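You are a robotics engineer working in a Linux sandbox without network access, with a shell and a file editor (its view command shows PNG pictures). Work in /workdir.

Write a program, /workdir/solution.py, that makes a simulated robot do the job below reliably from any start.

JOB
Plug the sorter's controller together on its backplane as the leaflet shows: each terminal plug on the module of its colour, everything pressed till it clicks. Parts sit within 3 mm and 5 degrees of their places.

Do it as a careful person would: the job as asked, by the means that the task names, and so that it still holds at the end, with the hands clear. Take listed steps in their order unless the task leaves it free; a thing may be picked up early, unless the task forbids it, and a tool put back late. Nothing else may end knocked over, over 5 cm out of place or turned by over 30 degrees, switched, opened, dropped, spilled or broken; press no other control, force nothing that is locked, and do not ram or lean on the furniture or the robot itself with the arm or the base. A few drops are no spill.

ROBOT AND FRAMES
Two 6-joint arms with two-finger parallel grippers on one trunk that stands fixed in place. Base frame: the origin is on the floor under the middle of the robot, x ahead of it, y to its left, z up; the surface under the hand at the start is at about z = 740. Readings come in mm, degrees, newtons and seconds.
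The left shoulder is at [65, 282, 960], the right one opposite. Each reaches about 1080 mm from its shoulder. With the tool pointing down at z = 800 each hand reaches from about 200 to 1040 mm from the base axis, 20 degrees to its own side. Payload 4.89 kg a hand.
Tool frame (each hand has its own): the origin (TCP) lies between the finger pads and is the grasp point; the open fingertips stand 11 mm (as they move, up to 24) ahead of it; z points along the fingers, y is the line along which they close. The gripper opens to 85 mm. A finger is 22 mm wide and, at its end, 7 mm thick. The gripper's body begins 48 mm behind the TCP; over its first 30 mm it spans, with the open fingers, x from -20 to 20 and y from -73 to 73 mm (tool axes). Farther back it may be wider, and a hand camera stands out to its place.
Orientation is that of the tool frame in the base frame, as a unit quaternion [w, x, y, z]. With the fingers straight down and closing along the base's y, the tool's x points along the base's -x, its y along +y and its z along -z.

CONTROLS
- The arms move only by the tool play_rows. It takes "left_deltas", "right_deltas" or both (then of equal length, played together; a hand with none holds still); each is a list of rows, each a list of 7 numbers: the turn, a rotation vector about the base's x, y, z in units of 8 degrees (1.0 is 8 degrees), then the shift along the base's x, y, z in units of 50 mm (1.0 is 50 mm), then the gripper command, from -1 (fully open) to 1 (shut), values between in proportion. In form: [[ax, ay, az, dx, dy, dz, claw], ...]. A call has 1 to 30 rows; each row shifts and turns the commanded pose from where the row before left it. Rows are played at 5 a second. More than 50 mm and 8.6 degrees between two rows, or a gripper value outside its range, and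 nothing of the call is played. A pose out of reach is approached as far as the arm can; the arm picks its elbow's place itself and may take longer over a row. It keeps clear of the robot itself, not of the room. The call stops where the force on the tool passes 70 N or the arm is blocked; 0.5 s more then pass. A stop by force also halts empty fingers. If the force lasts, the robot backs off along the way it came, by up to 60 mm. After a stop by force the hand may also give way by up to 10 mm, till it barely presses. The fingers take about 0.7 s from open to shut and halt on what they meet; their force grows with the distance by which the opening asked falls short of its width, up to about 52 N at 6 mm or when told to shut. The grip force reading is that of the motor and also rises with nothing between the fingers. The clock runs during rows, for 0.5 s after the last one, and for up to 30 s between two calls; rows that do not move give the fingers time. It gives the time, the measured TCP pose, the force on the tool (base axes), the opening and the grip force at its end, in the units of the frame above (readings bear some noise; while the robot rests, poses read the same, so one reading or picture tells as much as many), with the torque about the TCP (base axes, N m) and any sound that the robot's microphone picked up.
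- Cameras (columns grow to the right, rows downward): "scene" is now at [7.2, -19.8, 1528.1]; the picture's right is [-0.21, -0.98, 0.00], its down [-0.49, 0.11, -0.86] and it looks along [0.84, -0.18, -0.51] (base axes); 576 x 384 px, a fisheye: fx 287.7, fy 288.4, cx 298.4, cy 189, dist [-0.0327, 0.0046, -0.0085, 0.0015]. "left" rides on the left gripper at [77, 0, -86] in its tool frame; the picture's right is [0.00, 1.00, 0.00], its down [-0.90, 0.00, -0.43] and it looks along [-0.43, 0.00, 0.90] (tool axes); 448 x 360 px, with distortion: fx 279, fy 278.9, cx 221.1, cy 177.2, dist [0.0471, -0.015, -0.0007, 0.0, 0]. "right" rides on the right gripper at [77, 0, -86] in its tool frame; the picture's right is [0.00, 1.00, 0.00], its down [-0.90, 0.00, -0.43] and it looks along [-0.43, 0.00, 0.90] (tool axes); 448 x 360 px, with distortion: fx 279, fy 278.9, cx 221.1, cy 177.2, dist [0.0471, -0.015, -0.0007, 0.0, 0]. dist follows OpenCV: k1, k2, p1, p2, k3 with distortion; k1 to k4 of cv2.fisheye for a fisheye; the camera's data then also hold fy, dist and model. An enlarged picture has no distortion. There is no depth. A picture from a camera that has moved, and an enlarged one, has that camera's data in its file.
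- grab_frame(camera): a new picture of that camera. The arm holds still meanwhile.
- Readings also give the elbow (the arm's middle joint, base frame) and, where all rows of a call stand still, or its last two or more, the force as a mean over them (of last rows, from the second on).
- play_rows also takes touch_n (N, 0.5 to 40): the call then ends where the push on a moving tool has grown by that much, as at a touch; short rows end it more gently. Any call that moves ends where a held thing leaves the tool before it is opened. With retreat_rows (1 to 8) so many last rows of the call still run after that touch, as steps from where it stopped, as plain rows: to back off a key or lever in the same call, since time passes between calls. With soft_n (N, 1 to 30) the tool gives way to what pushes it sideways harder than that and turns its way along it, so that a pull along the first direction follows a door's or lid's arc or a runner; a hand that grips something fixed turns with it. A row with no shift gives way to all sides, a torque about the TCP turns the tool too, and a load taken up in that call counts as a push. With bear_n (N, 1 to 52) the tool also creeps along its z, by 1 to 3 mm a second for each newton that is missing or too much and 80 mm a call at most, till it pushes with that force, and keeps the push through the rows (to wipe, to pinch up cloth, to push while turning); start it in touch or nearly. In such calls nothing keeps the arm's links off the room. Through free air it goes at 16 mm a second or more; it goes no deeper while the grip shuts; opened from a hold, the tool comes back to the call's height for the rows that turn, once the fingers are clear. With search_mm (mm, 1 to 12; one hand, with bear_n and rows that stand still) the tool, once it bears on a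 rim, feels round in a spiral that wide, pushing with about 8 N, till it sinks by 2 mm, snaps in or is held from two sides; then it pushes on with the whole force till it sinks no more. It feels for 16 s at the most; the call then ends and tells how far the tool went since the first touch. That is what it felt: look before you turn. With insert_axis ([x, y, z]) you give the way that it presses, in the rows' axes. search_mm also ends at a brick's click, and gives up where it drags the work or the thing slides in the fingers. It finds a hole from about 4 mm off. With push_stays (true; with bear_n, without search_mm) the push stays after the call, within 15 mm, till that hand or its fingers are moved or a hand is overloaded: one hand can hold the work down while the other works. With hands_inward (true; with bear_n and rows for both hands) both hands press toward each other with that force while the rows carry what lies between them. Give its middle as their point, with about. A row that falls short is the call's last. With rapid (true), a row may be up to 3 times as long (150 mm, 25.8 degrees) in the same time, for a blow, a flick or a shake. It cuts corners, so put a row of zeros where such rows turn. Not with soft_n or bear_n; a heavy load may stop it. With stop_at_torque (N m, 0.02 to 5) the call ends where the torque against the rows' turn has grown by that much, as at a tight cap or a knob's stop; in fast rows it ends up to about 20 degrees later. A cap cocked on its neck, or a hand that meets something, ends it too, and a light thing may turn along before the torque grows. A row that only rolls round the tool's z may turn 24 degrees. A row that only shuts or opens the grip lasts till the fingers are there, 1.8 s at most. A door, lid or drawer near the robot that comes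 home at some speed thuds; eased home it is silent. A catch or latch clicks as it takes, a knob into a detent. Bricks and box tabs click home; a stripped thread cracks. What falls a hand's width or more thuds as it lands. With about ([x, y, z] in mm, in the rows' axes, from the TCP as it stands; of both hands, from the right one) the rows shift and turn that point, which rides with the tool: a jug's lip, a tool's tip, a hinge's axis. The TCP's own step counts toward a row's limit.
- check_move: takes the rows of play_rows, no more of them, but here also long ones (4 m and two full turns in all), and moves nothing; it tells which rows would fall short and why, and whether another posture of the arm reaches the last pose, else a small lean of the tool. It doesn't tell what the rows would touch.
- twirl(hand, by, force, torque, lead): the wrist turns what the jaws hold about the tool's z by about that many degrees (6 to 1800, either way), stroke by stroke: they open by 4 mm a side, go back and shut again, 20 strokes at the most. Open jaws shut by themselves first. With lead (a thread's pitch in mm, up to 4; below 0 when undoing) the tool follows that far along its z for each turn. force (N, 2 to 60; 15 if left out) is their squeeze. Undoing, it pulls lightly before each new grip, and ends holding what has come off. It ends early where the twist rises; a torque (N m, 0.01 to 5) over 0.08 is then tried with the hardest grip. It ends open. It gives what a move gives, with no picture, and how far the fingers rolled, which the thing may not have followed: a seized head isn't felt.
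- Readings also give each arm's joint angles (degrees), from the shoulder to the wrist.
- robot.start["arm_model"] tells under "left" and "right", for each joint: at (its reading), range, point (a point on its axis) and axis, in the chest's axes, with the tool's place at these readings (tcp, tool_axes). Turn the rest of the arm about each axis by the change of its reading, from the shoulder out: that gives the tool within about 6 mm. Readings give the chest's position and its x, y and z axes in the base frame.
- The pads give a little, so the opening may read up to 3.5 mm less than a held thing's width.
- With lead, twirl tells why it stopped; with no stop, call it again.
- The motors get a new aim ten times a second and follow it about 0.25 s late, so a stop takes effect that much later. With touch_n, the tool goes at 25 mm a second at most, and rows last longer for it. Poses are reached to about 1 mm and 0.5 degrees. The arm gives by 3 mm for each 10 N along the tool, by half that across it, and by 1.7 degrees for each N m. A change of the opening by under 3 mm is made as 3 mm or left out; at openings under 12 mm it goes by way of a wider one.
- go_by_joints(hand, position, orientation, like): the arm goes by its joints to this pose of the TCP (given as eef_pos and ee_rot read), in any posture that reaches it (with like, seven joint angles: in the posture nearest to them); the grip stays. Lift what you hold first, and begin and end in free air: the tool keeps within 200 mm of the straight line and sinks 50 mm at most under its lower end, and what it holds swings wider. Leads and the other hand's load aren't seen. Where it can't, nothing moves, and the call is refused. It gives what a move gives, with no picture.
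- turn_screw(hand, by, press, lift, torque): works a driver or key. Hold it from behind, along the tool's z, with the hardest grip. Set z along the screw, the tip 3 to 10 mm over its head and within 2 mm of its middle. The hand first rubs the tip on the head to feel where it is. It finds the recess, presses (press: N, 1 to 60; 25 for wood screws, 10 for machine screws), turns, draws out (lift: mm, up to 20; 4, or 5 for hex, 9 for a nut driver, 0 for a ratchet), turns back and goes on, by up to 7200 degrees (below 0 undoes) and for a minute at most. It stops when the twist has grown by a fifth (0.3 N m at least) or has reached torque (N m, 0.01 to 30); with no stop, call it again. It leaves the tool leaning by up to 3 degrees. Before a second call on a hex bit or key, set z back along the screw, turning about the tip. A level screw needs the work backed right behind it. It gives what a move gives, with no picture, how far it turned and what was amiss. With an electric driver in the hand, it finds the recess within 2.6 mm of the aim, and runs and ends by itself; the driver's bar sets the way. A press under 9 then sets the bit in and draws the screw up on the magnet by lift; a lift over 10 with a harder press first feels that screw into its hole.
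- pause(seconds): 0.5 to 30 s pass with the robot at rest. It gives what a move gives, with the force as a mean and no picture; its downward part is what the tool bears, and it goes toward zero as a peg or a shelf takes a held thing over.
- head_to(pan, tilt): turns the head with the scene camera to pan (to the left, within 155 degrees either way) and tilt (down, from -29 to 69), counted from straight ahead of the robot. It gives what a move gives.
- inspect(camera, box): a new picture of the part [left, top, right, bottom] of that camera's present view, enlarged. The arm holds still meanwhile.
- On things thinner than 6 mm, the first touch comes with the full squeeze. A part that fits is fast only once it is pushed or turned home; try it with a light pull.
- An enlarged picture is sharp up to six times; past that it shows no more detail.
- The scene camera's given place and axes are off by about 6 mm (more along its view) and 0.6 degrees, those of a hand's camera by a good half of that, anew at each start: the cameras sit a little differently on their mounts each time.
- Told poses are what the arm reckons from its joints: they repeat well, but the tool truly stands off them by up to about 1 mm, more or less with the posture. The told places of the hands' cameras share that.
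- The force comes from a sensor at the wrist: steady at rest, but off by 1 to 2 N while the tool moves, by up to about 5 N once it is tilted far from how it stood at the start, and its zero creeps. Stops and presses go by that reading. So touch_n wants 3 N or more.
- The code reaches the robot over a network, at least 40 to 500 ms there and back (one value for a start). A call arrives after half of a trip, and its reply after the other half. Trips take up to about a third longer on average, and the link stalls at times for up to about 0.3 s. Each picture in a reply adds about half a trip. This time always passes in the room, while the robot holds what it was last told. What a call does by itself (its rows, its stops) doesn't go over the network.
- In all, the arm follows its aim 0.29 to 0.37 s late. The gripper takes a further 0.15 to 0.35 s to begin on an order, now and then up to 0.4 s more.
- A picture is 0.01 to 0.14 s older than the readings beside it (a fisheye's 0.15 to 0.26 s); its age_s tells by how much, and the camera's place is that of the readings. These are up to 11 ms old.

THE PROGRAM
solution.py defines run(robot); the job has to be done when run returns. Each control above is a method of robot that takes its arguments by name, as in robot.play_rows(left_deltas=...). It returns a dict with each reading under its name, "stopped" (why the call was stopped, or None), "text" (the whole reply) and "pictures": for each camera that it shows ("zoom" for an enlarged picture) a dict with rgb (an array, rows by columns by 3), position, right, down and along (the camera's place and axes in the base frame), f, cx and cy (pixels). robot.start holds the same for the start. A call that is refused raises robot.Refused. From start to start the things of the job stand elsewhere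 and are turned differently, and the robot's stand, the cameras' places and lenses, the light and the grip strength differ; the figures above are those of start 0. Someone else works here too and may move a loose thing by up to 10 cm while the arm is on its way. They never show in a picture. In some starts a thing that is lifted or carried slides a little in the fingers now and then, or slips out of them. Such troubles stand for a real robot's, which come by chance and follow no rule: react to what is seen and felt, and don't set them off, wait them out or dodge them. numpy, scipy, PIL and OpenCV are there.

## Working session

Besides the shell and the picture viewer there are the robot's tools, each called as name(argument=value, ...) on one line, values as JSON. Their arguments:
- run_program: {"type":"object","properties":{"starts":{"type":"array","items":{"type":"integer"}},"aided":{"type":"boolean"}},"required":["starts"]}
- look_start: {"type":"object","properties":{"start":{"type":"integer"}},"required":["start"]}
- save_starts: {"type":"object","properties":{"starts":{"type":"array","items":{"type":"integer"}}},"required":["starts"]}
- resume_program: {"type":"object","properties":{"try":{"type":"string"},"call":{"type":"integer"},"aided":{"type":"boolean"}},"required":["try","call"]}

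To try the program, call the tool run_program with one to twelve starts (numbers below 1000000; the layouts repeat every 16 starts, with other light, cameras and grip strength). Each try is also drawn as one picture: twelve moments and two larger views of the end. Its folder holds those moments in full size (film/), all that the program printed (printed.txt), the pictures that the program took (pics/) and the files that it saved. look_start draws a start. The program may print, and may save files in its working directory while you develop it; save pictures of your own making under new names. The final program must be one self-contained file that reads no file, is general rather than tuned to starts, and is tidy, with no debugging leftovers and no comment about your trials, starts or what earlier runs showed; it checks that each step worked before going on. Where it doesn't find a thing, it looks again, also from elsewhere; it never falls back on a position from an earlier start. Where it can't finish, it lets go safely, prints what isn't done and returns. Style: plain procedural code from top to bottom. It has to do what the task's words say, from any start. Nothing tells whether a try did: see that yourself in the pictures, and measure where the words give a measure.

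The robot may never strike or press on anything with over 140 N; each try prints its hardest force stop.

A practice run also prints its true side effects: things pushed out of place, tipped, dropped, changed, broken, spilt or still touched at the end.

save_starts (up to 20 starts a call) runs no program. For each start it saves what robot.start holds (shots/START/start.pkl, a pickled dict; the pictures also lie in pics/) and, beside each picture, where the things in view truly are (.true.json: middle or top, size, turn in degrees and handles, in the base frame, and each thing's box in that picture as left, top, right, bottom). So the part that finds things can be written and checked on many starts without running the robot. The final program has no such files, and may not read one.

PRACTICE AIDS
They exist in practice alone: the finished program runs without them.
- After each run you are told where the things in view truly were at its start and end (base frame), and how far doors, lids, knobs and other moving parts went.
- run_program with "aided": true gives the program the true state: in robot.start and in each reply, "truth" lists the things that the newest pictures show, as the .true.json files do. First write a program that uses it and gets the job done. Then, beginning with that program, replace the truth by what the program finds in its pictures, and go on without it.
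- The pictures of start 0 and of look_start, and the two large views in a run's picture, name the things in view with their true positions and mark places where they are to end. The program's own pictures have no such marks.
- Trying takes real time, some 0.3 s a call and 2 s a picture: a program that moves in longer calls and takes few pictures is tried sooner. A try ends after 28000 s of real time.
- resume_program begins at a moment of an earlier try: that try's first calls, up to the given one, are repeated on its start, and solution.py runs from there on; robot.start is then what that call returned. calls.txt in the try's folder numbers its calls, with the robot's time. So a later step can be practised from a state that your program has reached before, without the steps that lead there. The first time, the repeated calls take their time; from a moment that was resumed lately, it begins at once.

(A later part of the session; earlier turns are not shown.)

View /workdir/pics/m1.png

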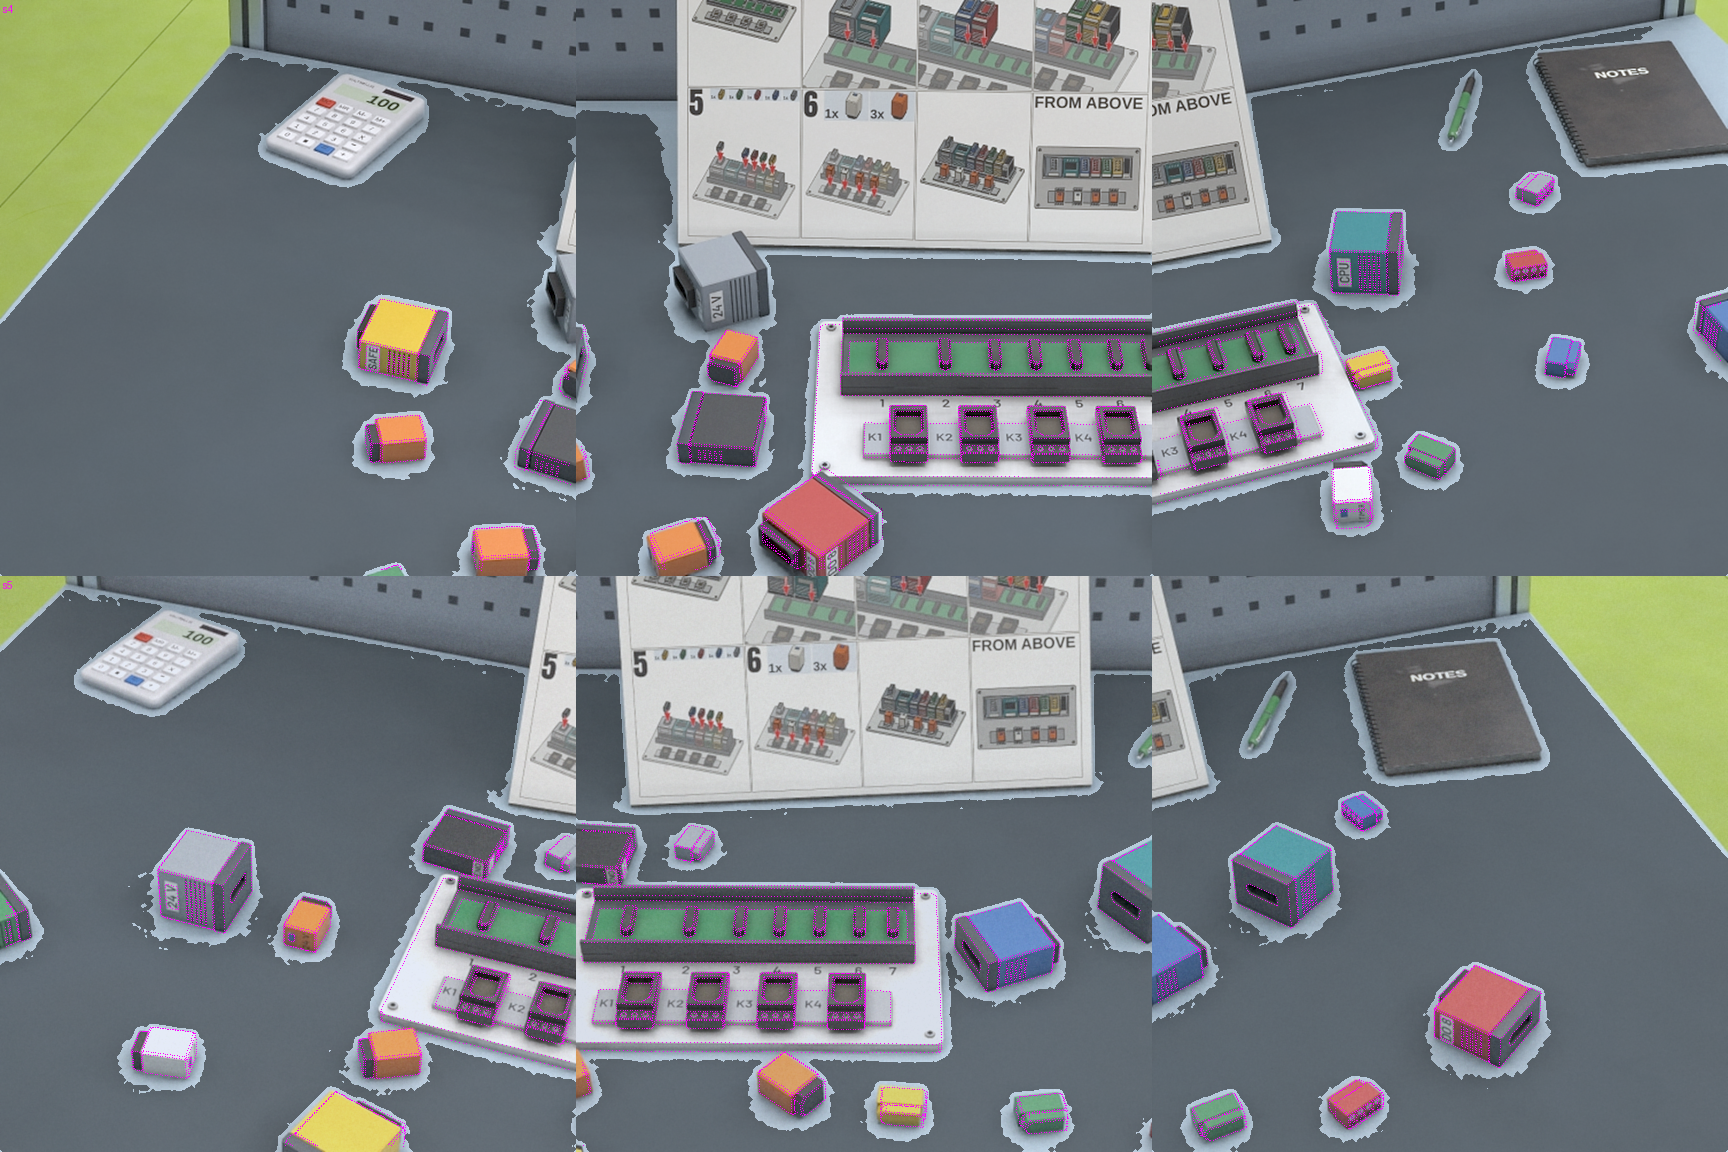

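```bash
cd /workdir; ls; ls src dev runs; cat src/00_head.py src/10_geom.py src/20_shapes.py src/25_models.py
```

```text
dev
mont.py
pics
runs
shots
solution.py
src
start0
dev:
head.py
kin.py
lib0.py
load.py
m1.py
m2.py
m3.py
measure.py
ortho.py
t1.py
truth.py

runs:
002_start1
003_start0
004_start1
004_start2
004_start3
005_start0
006_start0
007_start10
007_start14
007_start4
007_start5
007_start7
007_start8

src:
00_head.py
10_geom.py
20_shapes.py
25_models.py
30_fit.py
40_find.py
"""Plugs the sorter's controller together on its backplane, in the leaflet's order.

The head camera finds the backplane and the loose parts; the hand cameras are calibrated
on the backplane and measure each part before it is taken. A part that lies on its side is
stood up on the bench, taken again from above, set on its place and pressed till it clicks.

Lengths are in mm, angles in degrees, poses are 4 x 4 matrices in the base frame. The own axes
of the backplane and of every part, as fitted: x along the row of modules, y to the back, z up.
"""
from functools import lru_cache
from itertools import product

import cv2
import numpy as np
from numpy.lib.stride_tricks import sliding_window_view
from numpy.linalg import inv, norm
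from scipy import ndimage
from scipy.optimize import least_squares
from scipy.spatial.transform import Rotation

# What the leaflet shows: modules (colour, width, place along the row), plugs, relays.
MODULES = [("grey", 50, -97.8), ("teal", 46, -48.2), ("blue", 30, -8.6), ("red", 30, 23.0),
           ("green", 30, 54.6), ("yellow", 30, 86.2), ("black", 20, 112.8)]
PLUGS = ["grey", "blue", "red", "green", "yellow"]
RELAYS = [("orange", -78), ("white", -26), ("orange", 26), ("orange", 78)]

BOARD_LEVEL = 18.0              # modules sit this far above the bench
SOCKET_ROW, SOCKET_LEVEL = -86.0, 22.8
HEADER_SEAT = (0.0, 6.8, 57.8)  # where a plug's nose ends up, in its module's axes
ENGAGEMENT = 7.5                # how far every part slides onto its connector

BENCH_COLOUR = np.array([165, 190, 212], np.float32)
HUES = {"teal": 187, "blue": 219, "red": 357, "green": 142, "yellow": 49, "orange": 22}

SIDE = {"left": 1, "right": -1}
FULL_OPENING = 85.0


class Trouble(Exception):
    """A step did not work."""


# ---------------------------------------------------------------- geometry

X, Y, Z = np.eye(3)


def turn(degrees):
    """Rotation matrix of a rotation vector in degrees."""
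    return cv2.Rodrigues(np.radians(np.asarray(degrees, float)))[0]


def turn_of(matrix):
    """Rotation vector, in degrees, of a rotation matrix."""
    return np.degrees(Rotation.from_matrix(matrix[:3, :3]).as_rotvec())


def frame(origin=(0, 0, 0), axes=np.eye(3)):
    """A pose as a 4 x 4 matrix."""
    pose = np.eye(4)
    pose[:3, :3] = axes
    pose[:3, 3] = origin
    return pose


def carried(pose, points):
    """Points given in a pose's own axes, expressed in the outer ones."""
    return np.asarray(points, float) @ pose[:3, :3].T + pose[:3, 3]


def shifted(pose, step):
    return frame(step) @ pose


def nudged(pose, change):
    """The pose shifted by change[:3] and turned about its origin by change[3:]."""
    return frame(pose[:3, 3] + change[:3], turn(change[3:]) @ pose[:3, :3])


def apart(one, other):
    """Distance and angle between two poses."""
    return norm(one[:3, 3] - other[:3, 3]), norm(turn_of(inv(one) @ other))


def unit(vectors):
    return vectors / (norm(vectors, axis=-1, keepdims=True) + 1e-12)


def heading(vector):
    return np.degrees(np.arctan2(vector[1], vector[0]))


# ------------------------------------------------------------------ shapes

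def ring(width, depth, z, front=0.0, back=0.0, x=0.0, y=0.0):
    """A level rectangle with its front and back corners cut off."""
    a, b = width / 2, depth / 2
    outline = [(-a + front, -b), (a - front, -b), (a, -b + front), (a, b - back),
               (a - back, b), (-a + back, b), (-a, b - back), (-a, -b + front)]
    return np.array([(x + u, y + v, z) for u, v in outline])


def cap(outline, paint):
    """The flat face inside a ring, as quadrilaterals."""
    return [(outline[list(quad)], paint) for quad in ((0, 1, 2, 7), (7, 2, 3, 6), (6, 3, 4, 5))]


def loft(rings, paint, top_paint=None):
    """The skin over a stack of rings, closed at both ends."""
    faces = cap(rings[0][::-1], paint) + cap(rings[-1], top_paint or paint)
    for low, high in zip(rings, rings[1:]):
        faces += [(np.array([low[i - 1], low[i], high[i], high[i - 1]]), paint) for i in range(8)]
    return faces


def block(width, depth, bottom, top, bevel, paint, x=0.0, y=0.0):
    """A box with bevelled edges."""
    inner = width - 2 * bevel, depth - 2 * bevel
    return loft([ring(*inner, bottom, 0, 0, x, y), ring(width, depth, bottom + bevel, bevel, bevel, x, y),
                 ring(width, depth, top - bevel, bevel, bevel, x, y), ring(*inner, top, 0, 0, x, y)], paint)


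def patch(width, depth, x, y, z, paint):
    return cap(ring(width, depth, z, 0, 0, x, y), paint)


def disc(diameter, x, y, z, paint):
    return cap(ring(diameter, diameter, z, 0.293 * diameter, 0.293 * diameter, x, y), paint)


def moved(faces, pose):
    return [(carried(pose, quad), paint) for quad, paint in faces]


def build(faces):
    """A model: its quadrilaterals, grouped into flat surfaces, and the edges of those."""
    quads = np.array([quad for quad, _ in faces])
    areas = np.cross(quads[:, 2] - quads[:, 0], quads[:, 3] - quads[:, 1])
    real = np.flatnonzero(norm(areas, axis=1) > 1e-6)
    normals = unit(areas)
    surfaces, surface, edges = {}, [], {}
    for k in real:
        plane = (faces[k][1], *normals[k].round(2), round(normals[k] @ quads[k, 0], 2))
        surface.append(surfaces.setdefault(plane, len(surfaces)))
        for i in range(4):
            ends = tuple(sorted(map(tuple, quads[k, [i - 1, i]].round(3))))
            edges.setdefault(ends, []).append(surface[-1])
    edges = np.array([ends for ends, sides in edges.items() if len(set(sides)) == len(sides)])
    low, high = quads.min((0, 1)), quads.max((0, 1))
    return {"quads": quads[real], "normals": normals[real], "surface": np.array(surface),
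            "paint": [plane[0] for plane in surfaces],
            "edges": edges[norm(edges[:, 0] - edges[:, 1], axis=1) > 1.6],
            "middle": (low + high) / 2, "half": (high - low) / 2}


def module_model(width, with_header):
    front, back = frame(axes=turn(90 * X)), frame(axes=turn(180 * Z) @ turn(90 * X))
    label = min(24, max(14, width - 8))
    faces = block(width, 58, 0, 8.8, 0, "dark") + block(width, 58, 8.8, 57.8, 1.2, "body")
    faces += cap(ring(11, 32, -0.05, 3.5)[::-1], "hole")
    faces += patch(label, 9, 0, -21.5, 58, "bright") + moved(patch(label, 11, 0, 45.7, 29.2, "bright"), front)
    for row, side in product(range(5), (front, back)):
        faces += moved(patch(width - 8, 1.3, 0, 16.3 + 4 * row, 29.2, "vent"), side)
    if with_header:
        y = HEADER_SEAT[1]
        faces += loft([ring(18.5, 36, 57.8, y=y), ring(18.5, 36, 64.7, y=y), ring(15.6, 32.7, 64.7, 4.2, y=y),
                       ring(13.3, 30.3, 63.5, 3.5, y=y), ring(13.3, 30.3, 57.9, 3.5, y=y)], "dark", "hole")
    return build(faces)


def keyed_foot(width, depth, cut, paint):
    return loft([ring(width - 2.1, depth - 2.1, 0, cut - 0.6), ring(width, depth, 1, cut),
                 ring(width, depth, 7.45, cut)], paint)


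def plug_model():
    faces = keyed_foot(13, 30, 3.5, "body") + block(15, 32, 7.45, 24, 0.8, "body")
    for y in (-11.4, -3.8, 3.8, 11.4):
        faces += disc(4.75, 3.15, y, 24.15, "screw") + patch(4.4, 4.4, -3.4, y, 24.1, "dark")
    return build(faces)


def relay_model():
    return build(keyed_foot(19, 25, 4, "dark") + block(22, 28, 7.45, 41.95, 1.4, "body")
                 + block(7, 4.9, 41.95, 42.4, 0, "blue", y=6.6))


def backplane_model():
    faces = loft([ring(297, 173, z, 2.5, 2.5, y=-35.5) for z in (0, 9)], "bright")
    faces += block(222, 33, 9.01, 13, 0, "metal", y=SOCKET_ROW - 0.5)
    faces += block(259.7, 58.8, 9.01, 17.8, 0, "dark") + patch(247.8, 38.1, 0, 0, 18.05, "body")
    wall = loft([ring(259.7, 5.5, 9.01, y=32.2), ring(259.7, 5.5, 23.2, y=32.2), ring(259.7, 3, 29.7, y=33.45)], "dark")
    faces += wall + moved(wall, frame(axes=turn(180 * Z)))
    for _, _, x in MODULES:
        faces += loft([ring(9.05, 30, 18, 3, x=x), ring(9.05, 30, 24.5, 3, x=x), ring(6.45, 27.4, 25.8, 2.2, x=x)], "dark")
    for _, x in RELAYS:
        socket = block(27.6, 51.5, 13, 22.7, 0.5, "dark")
        socket += loft([ring(27.1, 34.2, 22.7), ring(27.1, 34.2, 29.75), ring(21.85, 27.8, 29.75, 4.8),
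                        ring(19.35, 25.3, 28.5, 4.05), ring(19.35, 25.3, 23, 4.05)], "dark", "metal")
        for u, v in product((-8, 0, 8), (-22, 22)):
            socket += disc(4.6, u, v, 23.4, "screw")
        faces += moved(socket, frame((x, SOCKET_ROW, 0)))
    return build(faces)


def fingertip(opening):
    """How far the fingertips stand ahead of the TCP at an opening."""
    return np.sqrt(57 ** 2 - (opening / 2 - 5.3) ** 2) - 32.7


@lru_cache(maxsize=None)
def fingers_model(opening):
    tip, gap = fingertip(opening), opening / 2
    pad = loft([ring(width, 7.5, tip - back, y=gap + 3.75) for width, back in
                ((22, 37.5), (22, 4), (19.6, 1.2), (14, 0))], "dark")
    finger = pad + block(15, 6, tip - 37.5, tip - 7, 0, "dark", y=gap + 10.5)
    finger += block(30, 30, tip - 60, tip - 38.5, 0, "dark", y=gap + 16)
    return build(finger + moved(finger, frame(axes=turn(180 * Z))))
```

```bash
cd /workdir; cat src/30_fit.py src/40_find.py
```

```text
# ----------------------------------------------- fitting models to pictures

def project(view, points):
    """Pixels and depths of base-frame points in a view."""
    local = (points - view["pose"][:3, 3]) @ view["pose"][:3, :3]
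    depth = np.maximum(local[..., 2], 1.0)
    return view["centre"] + view["f"] * local[..., :2] / depth[..., None], depth


def on_level(view, pixels, height):
    """Where the rays of pixels meet a level plane."""
    flat = (np.asarray(pixels, float) - view["centre"]) / view["f"]
    rays = flat @ view["pose"][:3, :2].T + view["pose"][:3, 2]
    eye = view["pose"][:3, 3]
    return eye + rays * (height - eye[2]) / np.minimum(rays[..., 2:], -1e-3)


def inside(view, pixels, margin):
    size = np.array(view["image"].shape[1::-1])
    return np.all((pixels > margin) & (pixels < size - 1 - margin), axis=-1)


def sample(image, pixels):
    """Colours at a rows x columns x 2 array of pixel positions."""
    return cv2.remap(image, pixels.astype(np.float32), None, cv2.INTER_LINEAR,
                     borderMode=cv2.BORDER_REPLICATE)


def flatten(view, bodies):
    """The faces that (model, pose) bodies turn to a view, as linear tests in its pixels."""
    eye, axes = view["pose"][:3, 3], view["pose"][:3, :3]
    size = np.array(view["image"].shape[1::-1])
    tests, surfaces, count = [], [], 0
    for model, pose in bodies:
        quads, normals = carried(pose, model["quads"]), model["normals"] @ pose[:3, :3].T
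        offset = np.sum(normals * (quads[:, 0] - eye), axis=1)
        pixels, depth = project(view, quads)
        shown = ((offset < -1e-3) & (depth.min(1) > 5) & np.all(pixels.max(1) > 0, axis=1)
                 & np.all(pixels.min(1) < size, axis=1))
        corners = pixels[shown] - view["centre"]
        inward = unit(np.roll(corners, -1, axis=1) - corners + 0.0)[..., ::-1] * [1, -1]
        inward[norm(np.roll(corners, -1, axis=1) - corners, axis=2) < 1e-6] = 0
        sides = np.dstack([inward, 1e-3 - np.sum(inward * corners, axis=2)])
        nearness = normals[shown] @ axes / offset[shown, None] / [view["f"], view["f"], 1]
        tests.append(np.concatenate([sides, nearness[:, None]], axis=1))
        surfaces.append(model["surface"][shown] + count)
        count += len(model["paint"])
    backdrop = np.tile([0, 0, 1e-6], (1, 5, 1))
    tests = np.concatenate(tests + [backdrop]).transpose(1, 2, 0).astype(np.float32)
    return {"tests": np.ascontiguousarray(tests), "surface": np.concatenate(surfaces + [[-1]]),
            "centre": view["centre"]}


def cast(flat, pixels):
    """The surface (-1 for none) that shows at each pixel, and its depth."""
    points = np.ones((pixels.size // 2, 3), np.float32)
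    points[:, :2] = pixels.reshape(-1, 2) - flat["centre"]
    surface, depth = np.empty(len(points), int), np.empty(len(points))
    for start in range(0, len(points), 500):
        some = slice(start, start + 500)
        values = points[some] @ flat["tests"]
        nearness = values[4] * (values[:4].min(0) >= 0)
        surface[some] = flat["surface"][nearness.argmax(1)]
        depth[some] = 1 / nearness.max(1)
    return surface.reshape(pixels.shape[:-1]), depth.reshape(pixels.shape[:-1])


def visible_edges(view, flat, model, pose, spacing):
    """Points along a model's unhidden edges: in its own axes, as pixels, and their normals."""
    ends, _ = project(view, carried(pose, model["edges"]))
    along = ends[:, 1] - ends[:, 0]
    counts = np.minimum(norm(along, axis=1) / spacing + 0.7, 100).astype(int)
    edge = np.repeat(np.arange(len(counts)), counts)
    share = (np.arange(len(edge)) - (np.cumsum(counts) - counts)[edge] + 0.5) / counts[edge]
    points = model["edges"][edge, 0] * (1 - share[:, None]) + model["edges"][edge, 1] * share[:, None]
    pixels, depth = project(view, carried(pose, points))
    keep = np.flatnonzero(inside(view, pixels, 5))
    keep = keep[cast(flat, pixels[keep])[1] > depth[keep] - 0.3]
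    return points[keep], pixels[keep], unit(along[edge[keep]])[:, ::-1] * [1, -1]


def surface_colours(model, surfaces, seen):
    """Each surface's colour; one too narrow to be told takes that of its paint."""
    core = np.zeros(surfaces.shape, bool)
    core[:, 1:-1] = (surfaces[:, 1:-1] == surfaces[:, 2:]) & (surfaces[:, 1:-1] == surfaces[:, :-2])
    paints = np.array(model["paint"])
    colours = np.zeros((len(paints), 3))
    for paint in set(model["paint"]):
        where = np.isin(surfaces, np.flatnonzero(paints == paint))
        if where.any():
            colours[paints == paint] = np.median(seen[where], axis=0)
    surfaces, seen = surfaces[core], seen[core]
    for k in np.unique(surfaces[(surfaces >= 0) & (surfaces < len(paints))]):
        colours[k] = np.median(seen[surfaces == k], axis=0)
    return colours


def match_edges(view, model, pose, others, step):
    """Finds a model's edges near where a pose puts them, within four steps of so many pixels.

    The run of colours that the model predicts across each edge is slid over the picture's.
    """
    flat = flatten(view, [(model, pose)] + view["fingers"] + list(others))
    points, pixels, normals = visible_edges(view, flat, model, pose, 7 + 2 * step)
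    if len(points) < 8:
        return None
    across = pixels[:, None] + normals[:, None] * (np.arange(-8.5, 9) * step)[:, None]
    seen = sample(cv2.GaussianBlur(view["image"], (0, 0), 0.7 * step), across)
    surfaces, depth = cast(flat, across[:, 4:14])
    own = (surfaces >= 0) & (surfaces < len(model["paint"]))
    colours = surface_colours(model, surfaces, seen[:, 4:14])
    beyond = np.repeat(seen[:, [3, 14]], 5, axis=1)
    expected = np.diff(np.where(own[..., None], colours[surfaces * own], beyond), axis=1)
    expected = ndimage.gaussian_filter1d(expected, np.hypot(0.7, 0.7 / step), axis=1, mode="constant")
    slopes = sliding_window_view(np.diff(seen, axis=1), 9, axis=1)
    window = np.array([0.3, 0.7, 1, 1, 1, 1, 1, 0.7, 0.3])
    agreement = np.einsum("nscw,nwc,w->ns", slopes, expected, window)
    strength = np.einsum("nwc,nwc,w->n", expected, expected, window)[:, None]
    found = np.einsum("nscw,nscw,w->ns", slopes, slopes, window)
    likeness = agreement / (0.5 * np.sqrt(strength * found) + 0.25 * (strength + found) + 2)
    best = 1 + (likeness - 0.012 * np.arange(-4, 5) ** 2)[:, 1:-1].argmax(1)
    before, peak, after = (likeness[np.arange(len(best)), best + i] for i in (-1, 0, 1))
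    shift = best - 4 + np.clip((after - before) / np.maximum(4 * peak - 2 * (before + after), 1e-6), -1, 1)
    contrast = np.sum(expected[:, 4] ** 2, axis=1)
    clear = contrast / (contrast + 60)
    return {"points": points, "normals": normals, "clear": clear, "view": view,
            "pixels": pixels + normals * (shift * step)[:, None],
            "weights": clear * np.clip((peak - 0.4) / 0.4, 0, 1)}


def misses(match, pose):
    """How many pixels each matched edge point lies from where a pose puts it."""
    pixels, _ = project(match["view"], carried(pose, match["points"]))
    return np.sum((pixels - match["pixels"]) * match["normals"], axis=1)


def refine(model, pose, views, play, others=(), steps=(4, 4, 2, 2, 1, 1), axes=np.eye(3)):
    """The nearby pose that fits the views best, and the share of edges that bear it out.

    play is how far the pose may be off: three shifts and three turns along the given axes.
    """
    spread = np.kron(np.eye(2), axes) * np.asarray(play, float)
    change, matches = np.zeros(6), []
    for step in steps:
        matches = [match_edges(view, model, nudged(pose, spread @ change), others, step) for view in views]
        matches = [match for match in matches if match]
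        if not matches:
            return pose, 0.0
        trust = np.concatenate([match["weights"] for match in matches])
        tried = [nudged(pose, spread @ (change + small)) for small in np.eye(7, 6) * 1e-2]
        errors = np.array([np.concatenate([misses(match, one) for match in matches]) for one in tried]) / step
        slope, update = (errors[:6] - errors[6]) * 1e2, np.zeros(6)
        for scale in (3, 1.5, 1, 0.7, 0.7):
            weights = trust / (1 + ((errors[6] + update @ slope) / scale) ** 2) / 6
            update = -np.linalg.solve(slope * weights @ slope.T + np.eye(6), slope * weights @ errors[6] + change)
        change += update
    pose = nudged(pose, spread @ change)
    good = sum(np.sum(match["weights"] * np.exp(-(misses(match, pose) / steps[-1]) ** 2 / 2)) for match in matches)
    return pose, good / (sum(match["clear"].sum() for match in matches) + 3)


# ------------------------------------------------ finding things in pictures

def ramp(value, low, high):
    return np.clip((value - low) / (high - low), 0, 1)


def bench_colour(image):
    """The bench top's colour as this picture shows it."""
    small = cv2.blur(image, (5, 5))[::4, ::4] + 1
    red, green, blue = small.transpose(2, 0, 1)
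    plain = cv2.morphologyEx(green, cv2.MORPH_GRADIENT, np.ones((3, 3))) < 9
    likely = (plain & (green > 1.025 * red) & (green < 1.32 * red) & (blue > 0.99 * green)
              & (blue < 1.24 * green) & (green > 90))
    return np.median(small[likely], axis=0) if likely.mean() > 0.04 else BENCH_COLOUR


def bare_bench(view):
    """The pixels that show nothing but the bench top."""
    image = cv2.GaussianBlur(view["image"], (0, 0), 1.5)
    steep = cv2.morphologyEx(image, cv2.MORPH_GRADIENT, np.ones((3, 3))).max(2)
    ratio = np.log((image + 1) / BENCH_COLOUR)
    plain = (steep < 6.5) & (np.ptp(ratio, axis=2) < 0.1) & (ratio.mean(2) > -0.45)
    _, labels, stats, _ = cv2.connectedComponentsWithStats(ndimage.binary_opening(plain, iterations=2).astype(np.uint8))
    distance = norm(on_level(view, np.array(image.shape[1::-1]) / 2, view["bench"]) - view["pose"][:3, 3])
    return (labels > 0) & (stats[:, 4] > (60 * view["f"] / distance) ** 2)[labels]


def paint_maps(image, colour):
    """For each paint of a thing of that colour, how well every pixel agrees with it."""
    hue, saturation, value = cv2.cvtColor(image / BENCH_COLOUR.max(), cv2.COLOR_RGB2HSV).transpose(2, 0, 1)
    maps = {name: ramp(abs((hue - centre + 180) % 360 - 180), 19, 11)
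            * ramp(saturation, *((0.33, 0.43) if name == "blue" else (0.24, 0.36))) * ramp(value, 0.12, 0.24)
            for name, centre in HUES.items()}
    maps["blue"] = maps["blue"] * ramp(saturation * value, 0.12, 0.2)
    pale = ramp(saturation, 0.42, 0.32)
    maps["dark"] = maps["hole"] = maps["black"] = ramp(value, 0.72, 0.5) * ramp(saturation * value, 0.24, 0.15)
    maps["white"] = np.maximum(ramp(saturation, 0.18, 0.11), 0.4 * pale) * ramp(value, 0.45, 0.7)
    maps["grey"] = pale * ramp(value, 0.3, 0.45) * np.clip(ramp(saturation, 0.21, 0.16) + ramp(value, 0.9, 0.7), 0.3, 1)
    maps["bright"] = maps["screw"] = pale * ramp(value, 0.38, 0.58)
    maps["body"] = maps[colour]
    maps["metal"] = maps["vent"] = np.maximum(np.maximum(maps["body"], maps["dark"]), 0.6)
    maps["around"] = 1 - np.maximum(maps["body"], 0.5 * maps["dark"])
    return maps


def edge_maps(image):
    """For each of eight directions across an edge, how much every pixel's surroundings show one."""
    across, down = (cv2.Sobel(image, cv2.CV_32F, *order) / 8 for order in ((1, 0), (0, 1)))
    xx, xy, yy = ((one * other).sum(2) for one, other in ((across, across), (across, down), (down, down)))
    maps = [np.maximum((xx - yy) * np.cos(twice) + 2 * xy * np.sin(twice), 0) / (xx + yy + 90)
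            for twice in np.arange(8) * np.pi / 4]
    return [cv2.GaussianBlur(cv2.dilate(one, np.ones((2, 2))), (0, 0), 0.8) for one in maps]


def cut_out(view, point, span, size):
    """A square view, size pixels wide, of span mm around a point."""
    pixel, depth = project(view, point)
    scale = size * depth / (span * view["f"])
    image = cv2.GaussianBlur(view["image"], (0, 0), max(0.5, 0.45 / scale))
    warp = np.column_stack([np.eye(2) * scale, size / 2 - pixel * scale])
    return {**view, "image": cv2.warpAffine(image, warp, (size, size), borderMode=cv2.BORDER_REPLICATE),
            "f": view["f"] * scale, "centre": (view["centre"] - pixel) * scale + size / 2}


def paints_at(model, surfaces):
    """The paint that each surface number stands for."""
    names = np.array(model["paint"] + ["hidden", "around"])
    return names[np.minimum(surfaces, len(model["paint"]))]


def slide_search(thing, view, poses, leeway, detail=48):
    """Slides a thing's look in each pose over the view; gives (score, pose), the best first."""
    model = thing["model"]
    diagonal = 2 * norm(model["half"])
    slide = int(leeway * detail / diagonal) + 1
    size = 2 * (slide + detail)
    small = cut_out(view, carried(poses[0], model["middle"]), size * diagonal / detail, size)
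    paints = paint_maps(small["image"], thing["colour"])
    names = sorted(paints)
    maps = np.array(edge_maps(small["image"]) + [paints[name] for name in names], np.float32).ravel()
    shifts = np.array(list(product(range(-slide, slide + 1), repeat=2)))
    grid = np.array(list(product(np.linspace(-0.5, 0.5, 17) * detail, repeat=2))) + size / 2

    def mean_over(layers, pixels):
        cells = np.clip(pixels.round().astype(int), slide, size - slide - 1) @ [1, size] + layers * size * size
        return maps[cells[:, None] + shifts @ [1, size]].sum(0) / (len(cells) + 1)

    results = []
    for pose in poses:
        flat = flatten(small, [(model, pose)] + small["fingers"])
        _, pixels, normals = visible_edges(small, flat, model, pose, detail / 20)
        sides = pixels + np.array([-1, 1])[:, None, None] * normals
        left, right = paints_at(model, cast(flat, sides)[0])
        outline = (left == "around") != (right == "around")
        direction = np.round(np.arctan2(normals[:, 1], normals[:, 0]) * 8 / np.pi).astype(int) % 8
        beyond = pixels + np.where(left == "around", -2.5, 2.5)[:, None] * normals
        inner = paints_at(model, cast(flat, grid)[0])
        covered = (inner != "around") & (inner != "hidden")
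        scores = (0.35 * mean_over(direction[outline], pixels[outline])
                  + 0.15 * mean_over(direction[left != right], pixels[left != right])
                  + 0.35 * mean_over(8 + np.searchsorted(names, inner[covered]), grid[covered])
                  + 0.15 * mean_over(8 + names.index("around"), beyond[outline]))
        middle = carried(pose, model["middle"])
        place = on_level(small, project(small, middle)[0] + shifts[scores.argmax()], middle[2])
        results.append((scores.max(), shifted(pose, place - middle)))
    return sorted(results, key=lambda result: -result[0])


def mismatch(thing, pose, close_up, paints, others):
    """How badly a thing in a pose explains a close-up, summed over its pixels."""
    model, image = thing["model"], close_up["image"]
    pixels = np.dstack(np.meshgrid(*[np.arange(len(image), dtype=float)] * 2))
    surfaces, _ = cast(flatten(close_up, [(model, pose)] + close_up["fingers"] + list(others)), pixels)
    around = (surfaces < 0) | (surfaces >= len(model["paint"]))
    weight = (around * (paints["around"] + 0.02)).astype(np.float32)
    drawn = cv2.GaussianBlur(image * weight[..., None], (0, 0), 3) / (cv2.GaussianBlur(weight, (0, 0), 3) + 1e-6)[..., None]
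    agreement = paints["around"].copy()
    for k in np.unique(surfaces[~around]):
        where = surfaces == k
        drawn[where] = np.median(image[where], axis=0)
        agreement[where] = paints[model["paint"][k]][where]
    error = np.sum((drawn - image) ** 2, axis=2)
    return np.sum(error / (error + 500)) + 0.7 * np.sum(1 - agreement)


def resting(model, axes, point, level):
    """The pose of a thing with these axes that rests on a level, its middle over a point."""
    middle = np.array([point[0], point[1], level + abs(axes[2]) @ model["half"]])
    return frame(middle - axes @ model["middle"], axes)


def look_alikes(thing, pose):
    """The poses in which a part's body fills nearly the same space."""
    turns = [turn(angle * X) for angle in ((0, 90, 180, 270) if thing["sort"] == "module" else (0, 180))]
    pivot = np.array([0, 0, 28.9]) if thing["sort"] == "module" else thing["model"]["middle"]
    return [pose @ frame(pivot, one @ other) @ frame(-pivot) for one in turns for other in (np.eye(3), turn(180 * Z))]


def best_pose(thing, view, guesses, play, others=()):
    """Of the guesses and their look-alikes, the pose that explains the view best, and its quality."""
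    model = thing["model"]
    middle, diagonal = carried(guesses[0], model["middle"]), 2 * norm(model["half"])
    wide = max(1.5, diagonal * view["f"] / project(view, middle)[1] / 50)
    close_up = cut_out(view, middle, 1.25 * diagonal, 110)
    paints = paint_maps(close_up["image"], thing["colour"])

    def rated(guess, steps):
        pose, share = refine(model, guess, [view], play, others, steps)
        return mismatch(thing, pose, close_up, paints, others), share, pose

    steps = np.maximum(1, wide * np.array([1, 1, 0.5, 0.25]))
    fits = sorted((rated(guess, steps) for guess in guesses), key=lambda fit: fit[0])
    fits += [rated(guess, steps[1:]) for guess in look_alikes(thing, fits[0][2])]
    _, share, pose = min(fits, key=lambda fit: fit[0])
    DEBUG['fits']=sorted([(round(f[0]),round(f[1],2),round(apart(f[2],pose)[1])) for f in fits])  #dbg
    DEBUG['sc']=(round(share,2),round(slide_search(thing, view, [pose], 0)[0][0],2))  #dbg
    return pose, min(share + 0.15, slide_search(thing, view, [pose], 0)[0][0])


def find_resting(part, view, point, leeway, others=()):
    """A part that rests on the bench on any of its faces, seen near a point: pose and quality."""
    model, pixel = part["model"], project(view, point)[0]
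    poses = []
    for face, yaw in product((-90 * Y, 0 * X, 90 * X, 180 * X), range(0, 360, 15)):
        axes = turn(yaw * Z) @ turn(face)
        spot = on_level(view, pixel, view["bench"] + abs(axes[2]) @ model["half"])
        poses.append(resting(model, axes, spot, view["bench"]))
    guesses = []
    for score, pose in slide_search(part, view, poses, leeway):
        if score > 0.42 and len(guesses) < 4 and all(apart(pose, other)[1] > 20 for other in guesses):
            guesses.append(pose)
    return best_pose(part, view, guesses, (5, 5, 0.4, 0.05, 0.05, 8), others) if guesses else (None, 0.0)


def outline_mask(view, bodies, margin):
    """The pixels that the bodies cover, and so many more around them."""
    mask = np.zeros(view["image"].shape[:2], np.uint8)
    for model, pose in bodies:
        pixels, depth = project(view, carried(pose, model["quads"].reshape(-1, 3)))
        if depth.min() > 5:
            cv2.fillConvexPoly(mask, cv2.convexHull(pixels.round().astype(np.int32)), 1)
    return cv2.dilate(mask, np.ones((2 * margin + 1,) * 2)) > 0


def colour_spots(part, view, known):
    """Points where a view shows enough of a part's colour that no known body accounts for."""
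    half = np.sort(part["model"]["half"])
    level = view["bench"] + half[0]
    size = np.array(view["image"].shape[1::-1])
    scale = view["f"] / project(view, on_level(view, size / 2, level))[1]
    if "bare" not in view:
        view["bare"] = bare_bench(view)
    unexplained = ~view["bare"] & ~outline_mask(view, known + view["fingers"], 3)
    body = paint_maps(cv2.GaussianBlur(view["image"], (0, 0), 1), part["colour"])["body"] * unexplained
    density = cv2.GaussianBlur(body.astype(np.float32), (0, 0), 0.6 * half[1] * scale)
    peaks = np.argwhere((density > 0.3) & (density >= ndimage.maximum_filter(density, int(3 * half[1] * scale))))
    pixels = [pixel for pixel in peaks[:, ::-1] if inside(view, pixel, 0.9 * half[2] * scale)]
    return [(min(*pixel, *(size - pixel)), on_level(view, pixel, level)) for pixel in pixels]


def within_reach(point, extra=0.0):
    return point[0] > 250 and np.hypot(point[0] - 60, abs(point[1]) - 420) < 1080 + extra


def find_in_views(part, views, known, allowed):
    """All that looks like this part in the views, apart from known bodies: (quality, pose), best first."""
    spots = [(room, point, view) for view in views for room, point in colour_spots(part, view, known)
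             if within_reach(point, 60) and allowed(point)]
    tried, found = [], []
    for _, point, view in sorted(spots, key=lambda spot: -spot[0]):
        radius = norm(part["model"]["half"])
        if all(norm(point - other) > 0.8 * radius for other in tried):
            near = [body for body in known if norm(body[1][:3, 3] - point) < norm(body[0]["half"]) + 100]
            pose, quality = find_resting(part, view, point, 0.6 * radius, near)
            DEBUG.setdefault('log',[]).append((point.round(),round(quality,2),DEBUG.get('sc'),DEBUG.get('fits')))  #dbg
            tried.append(point)
            if quality > 0.55:
                found.append((quality, pose))
    return sorted(found, key=lambda one: -one[0])
```

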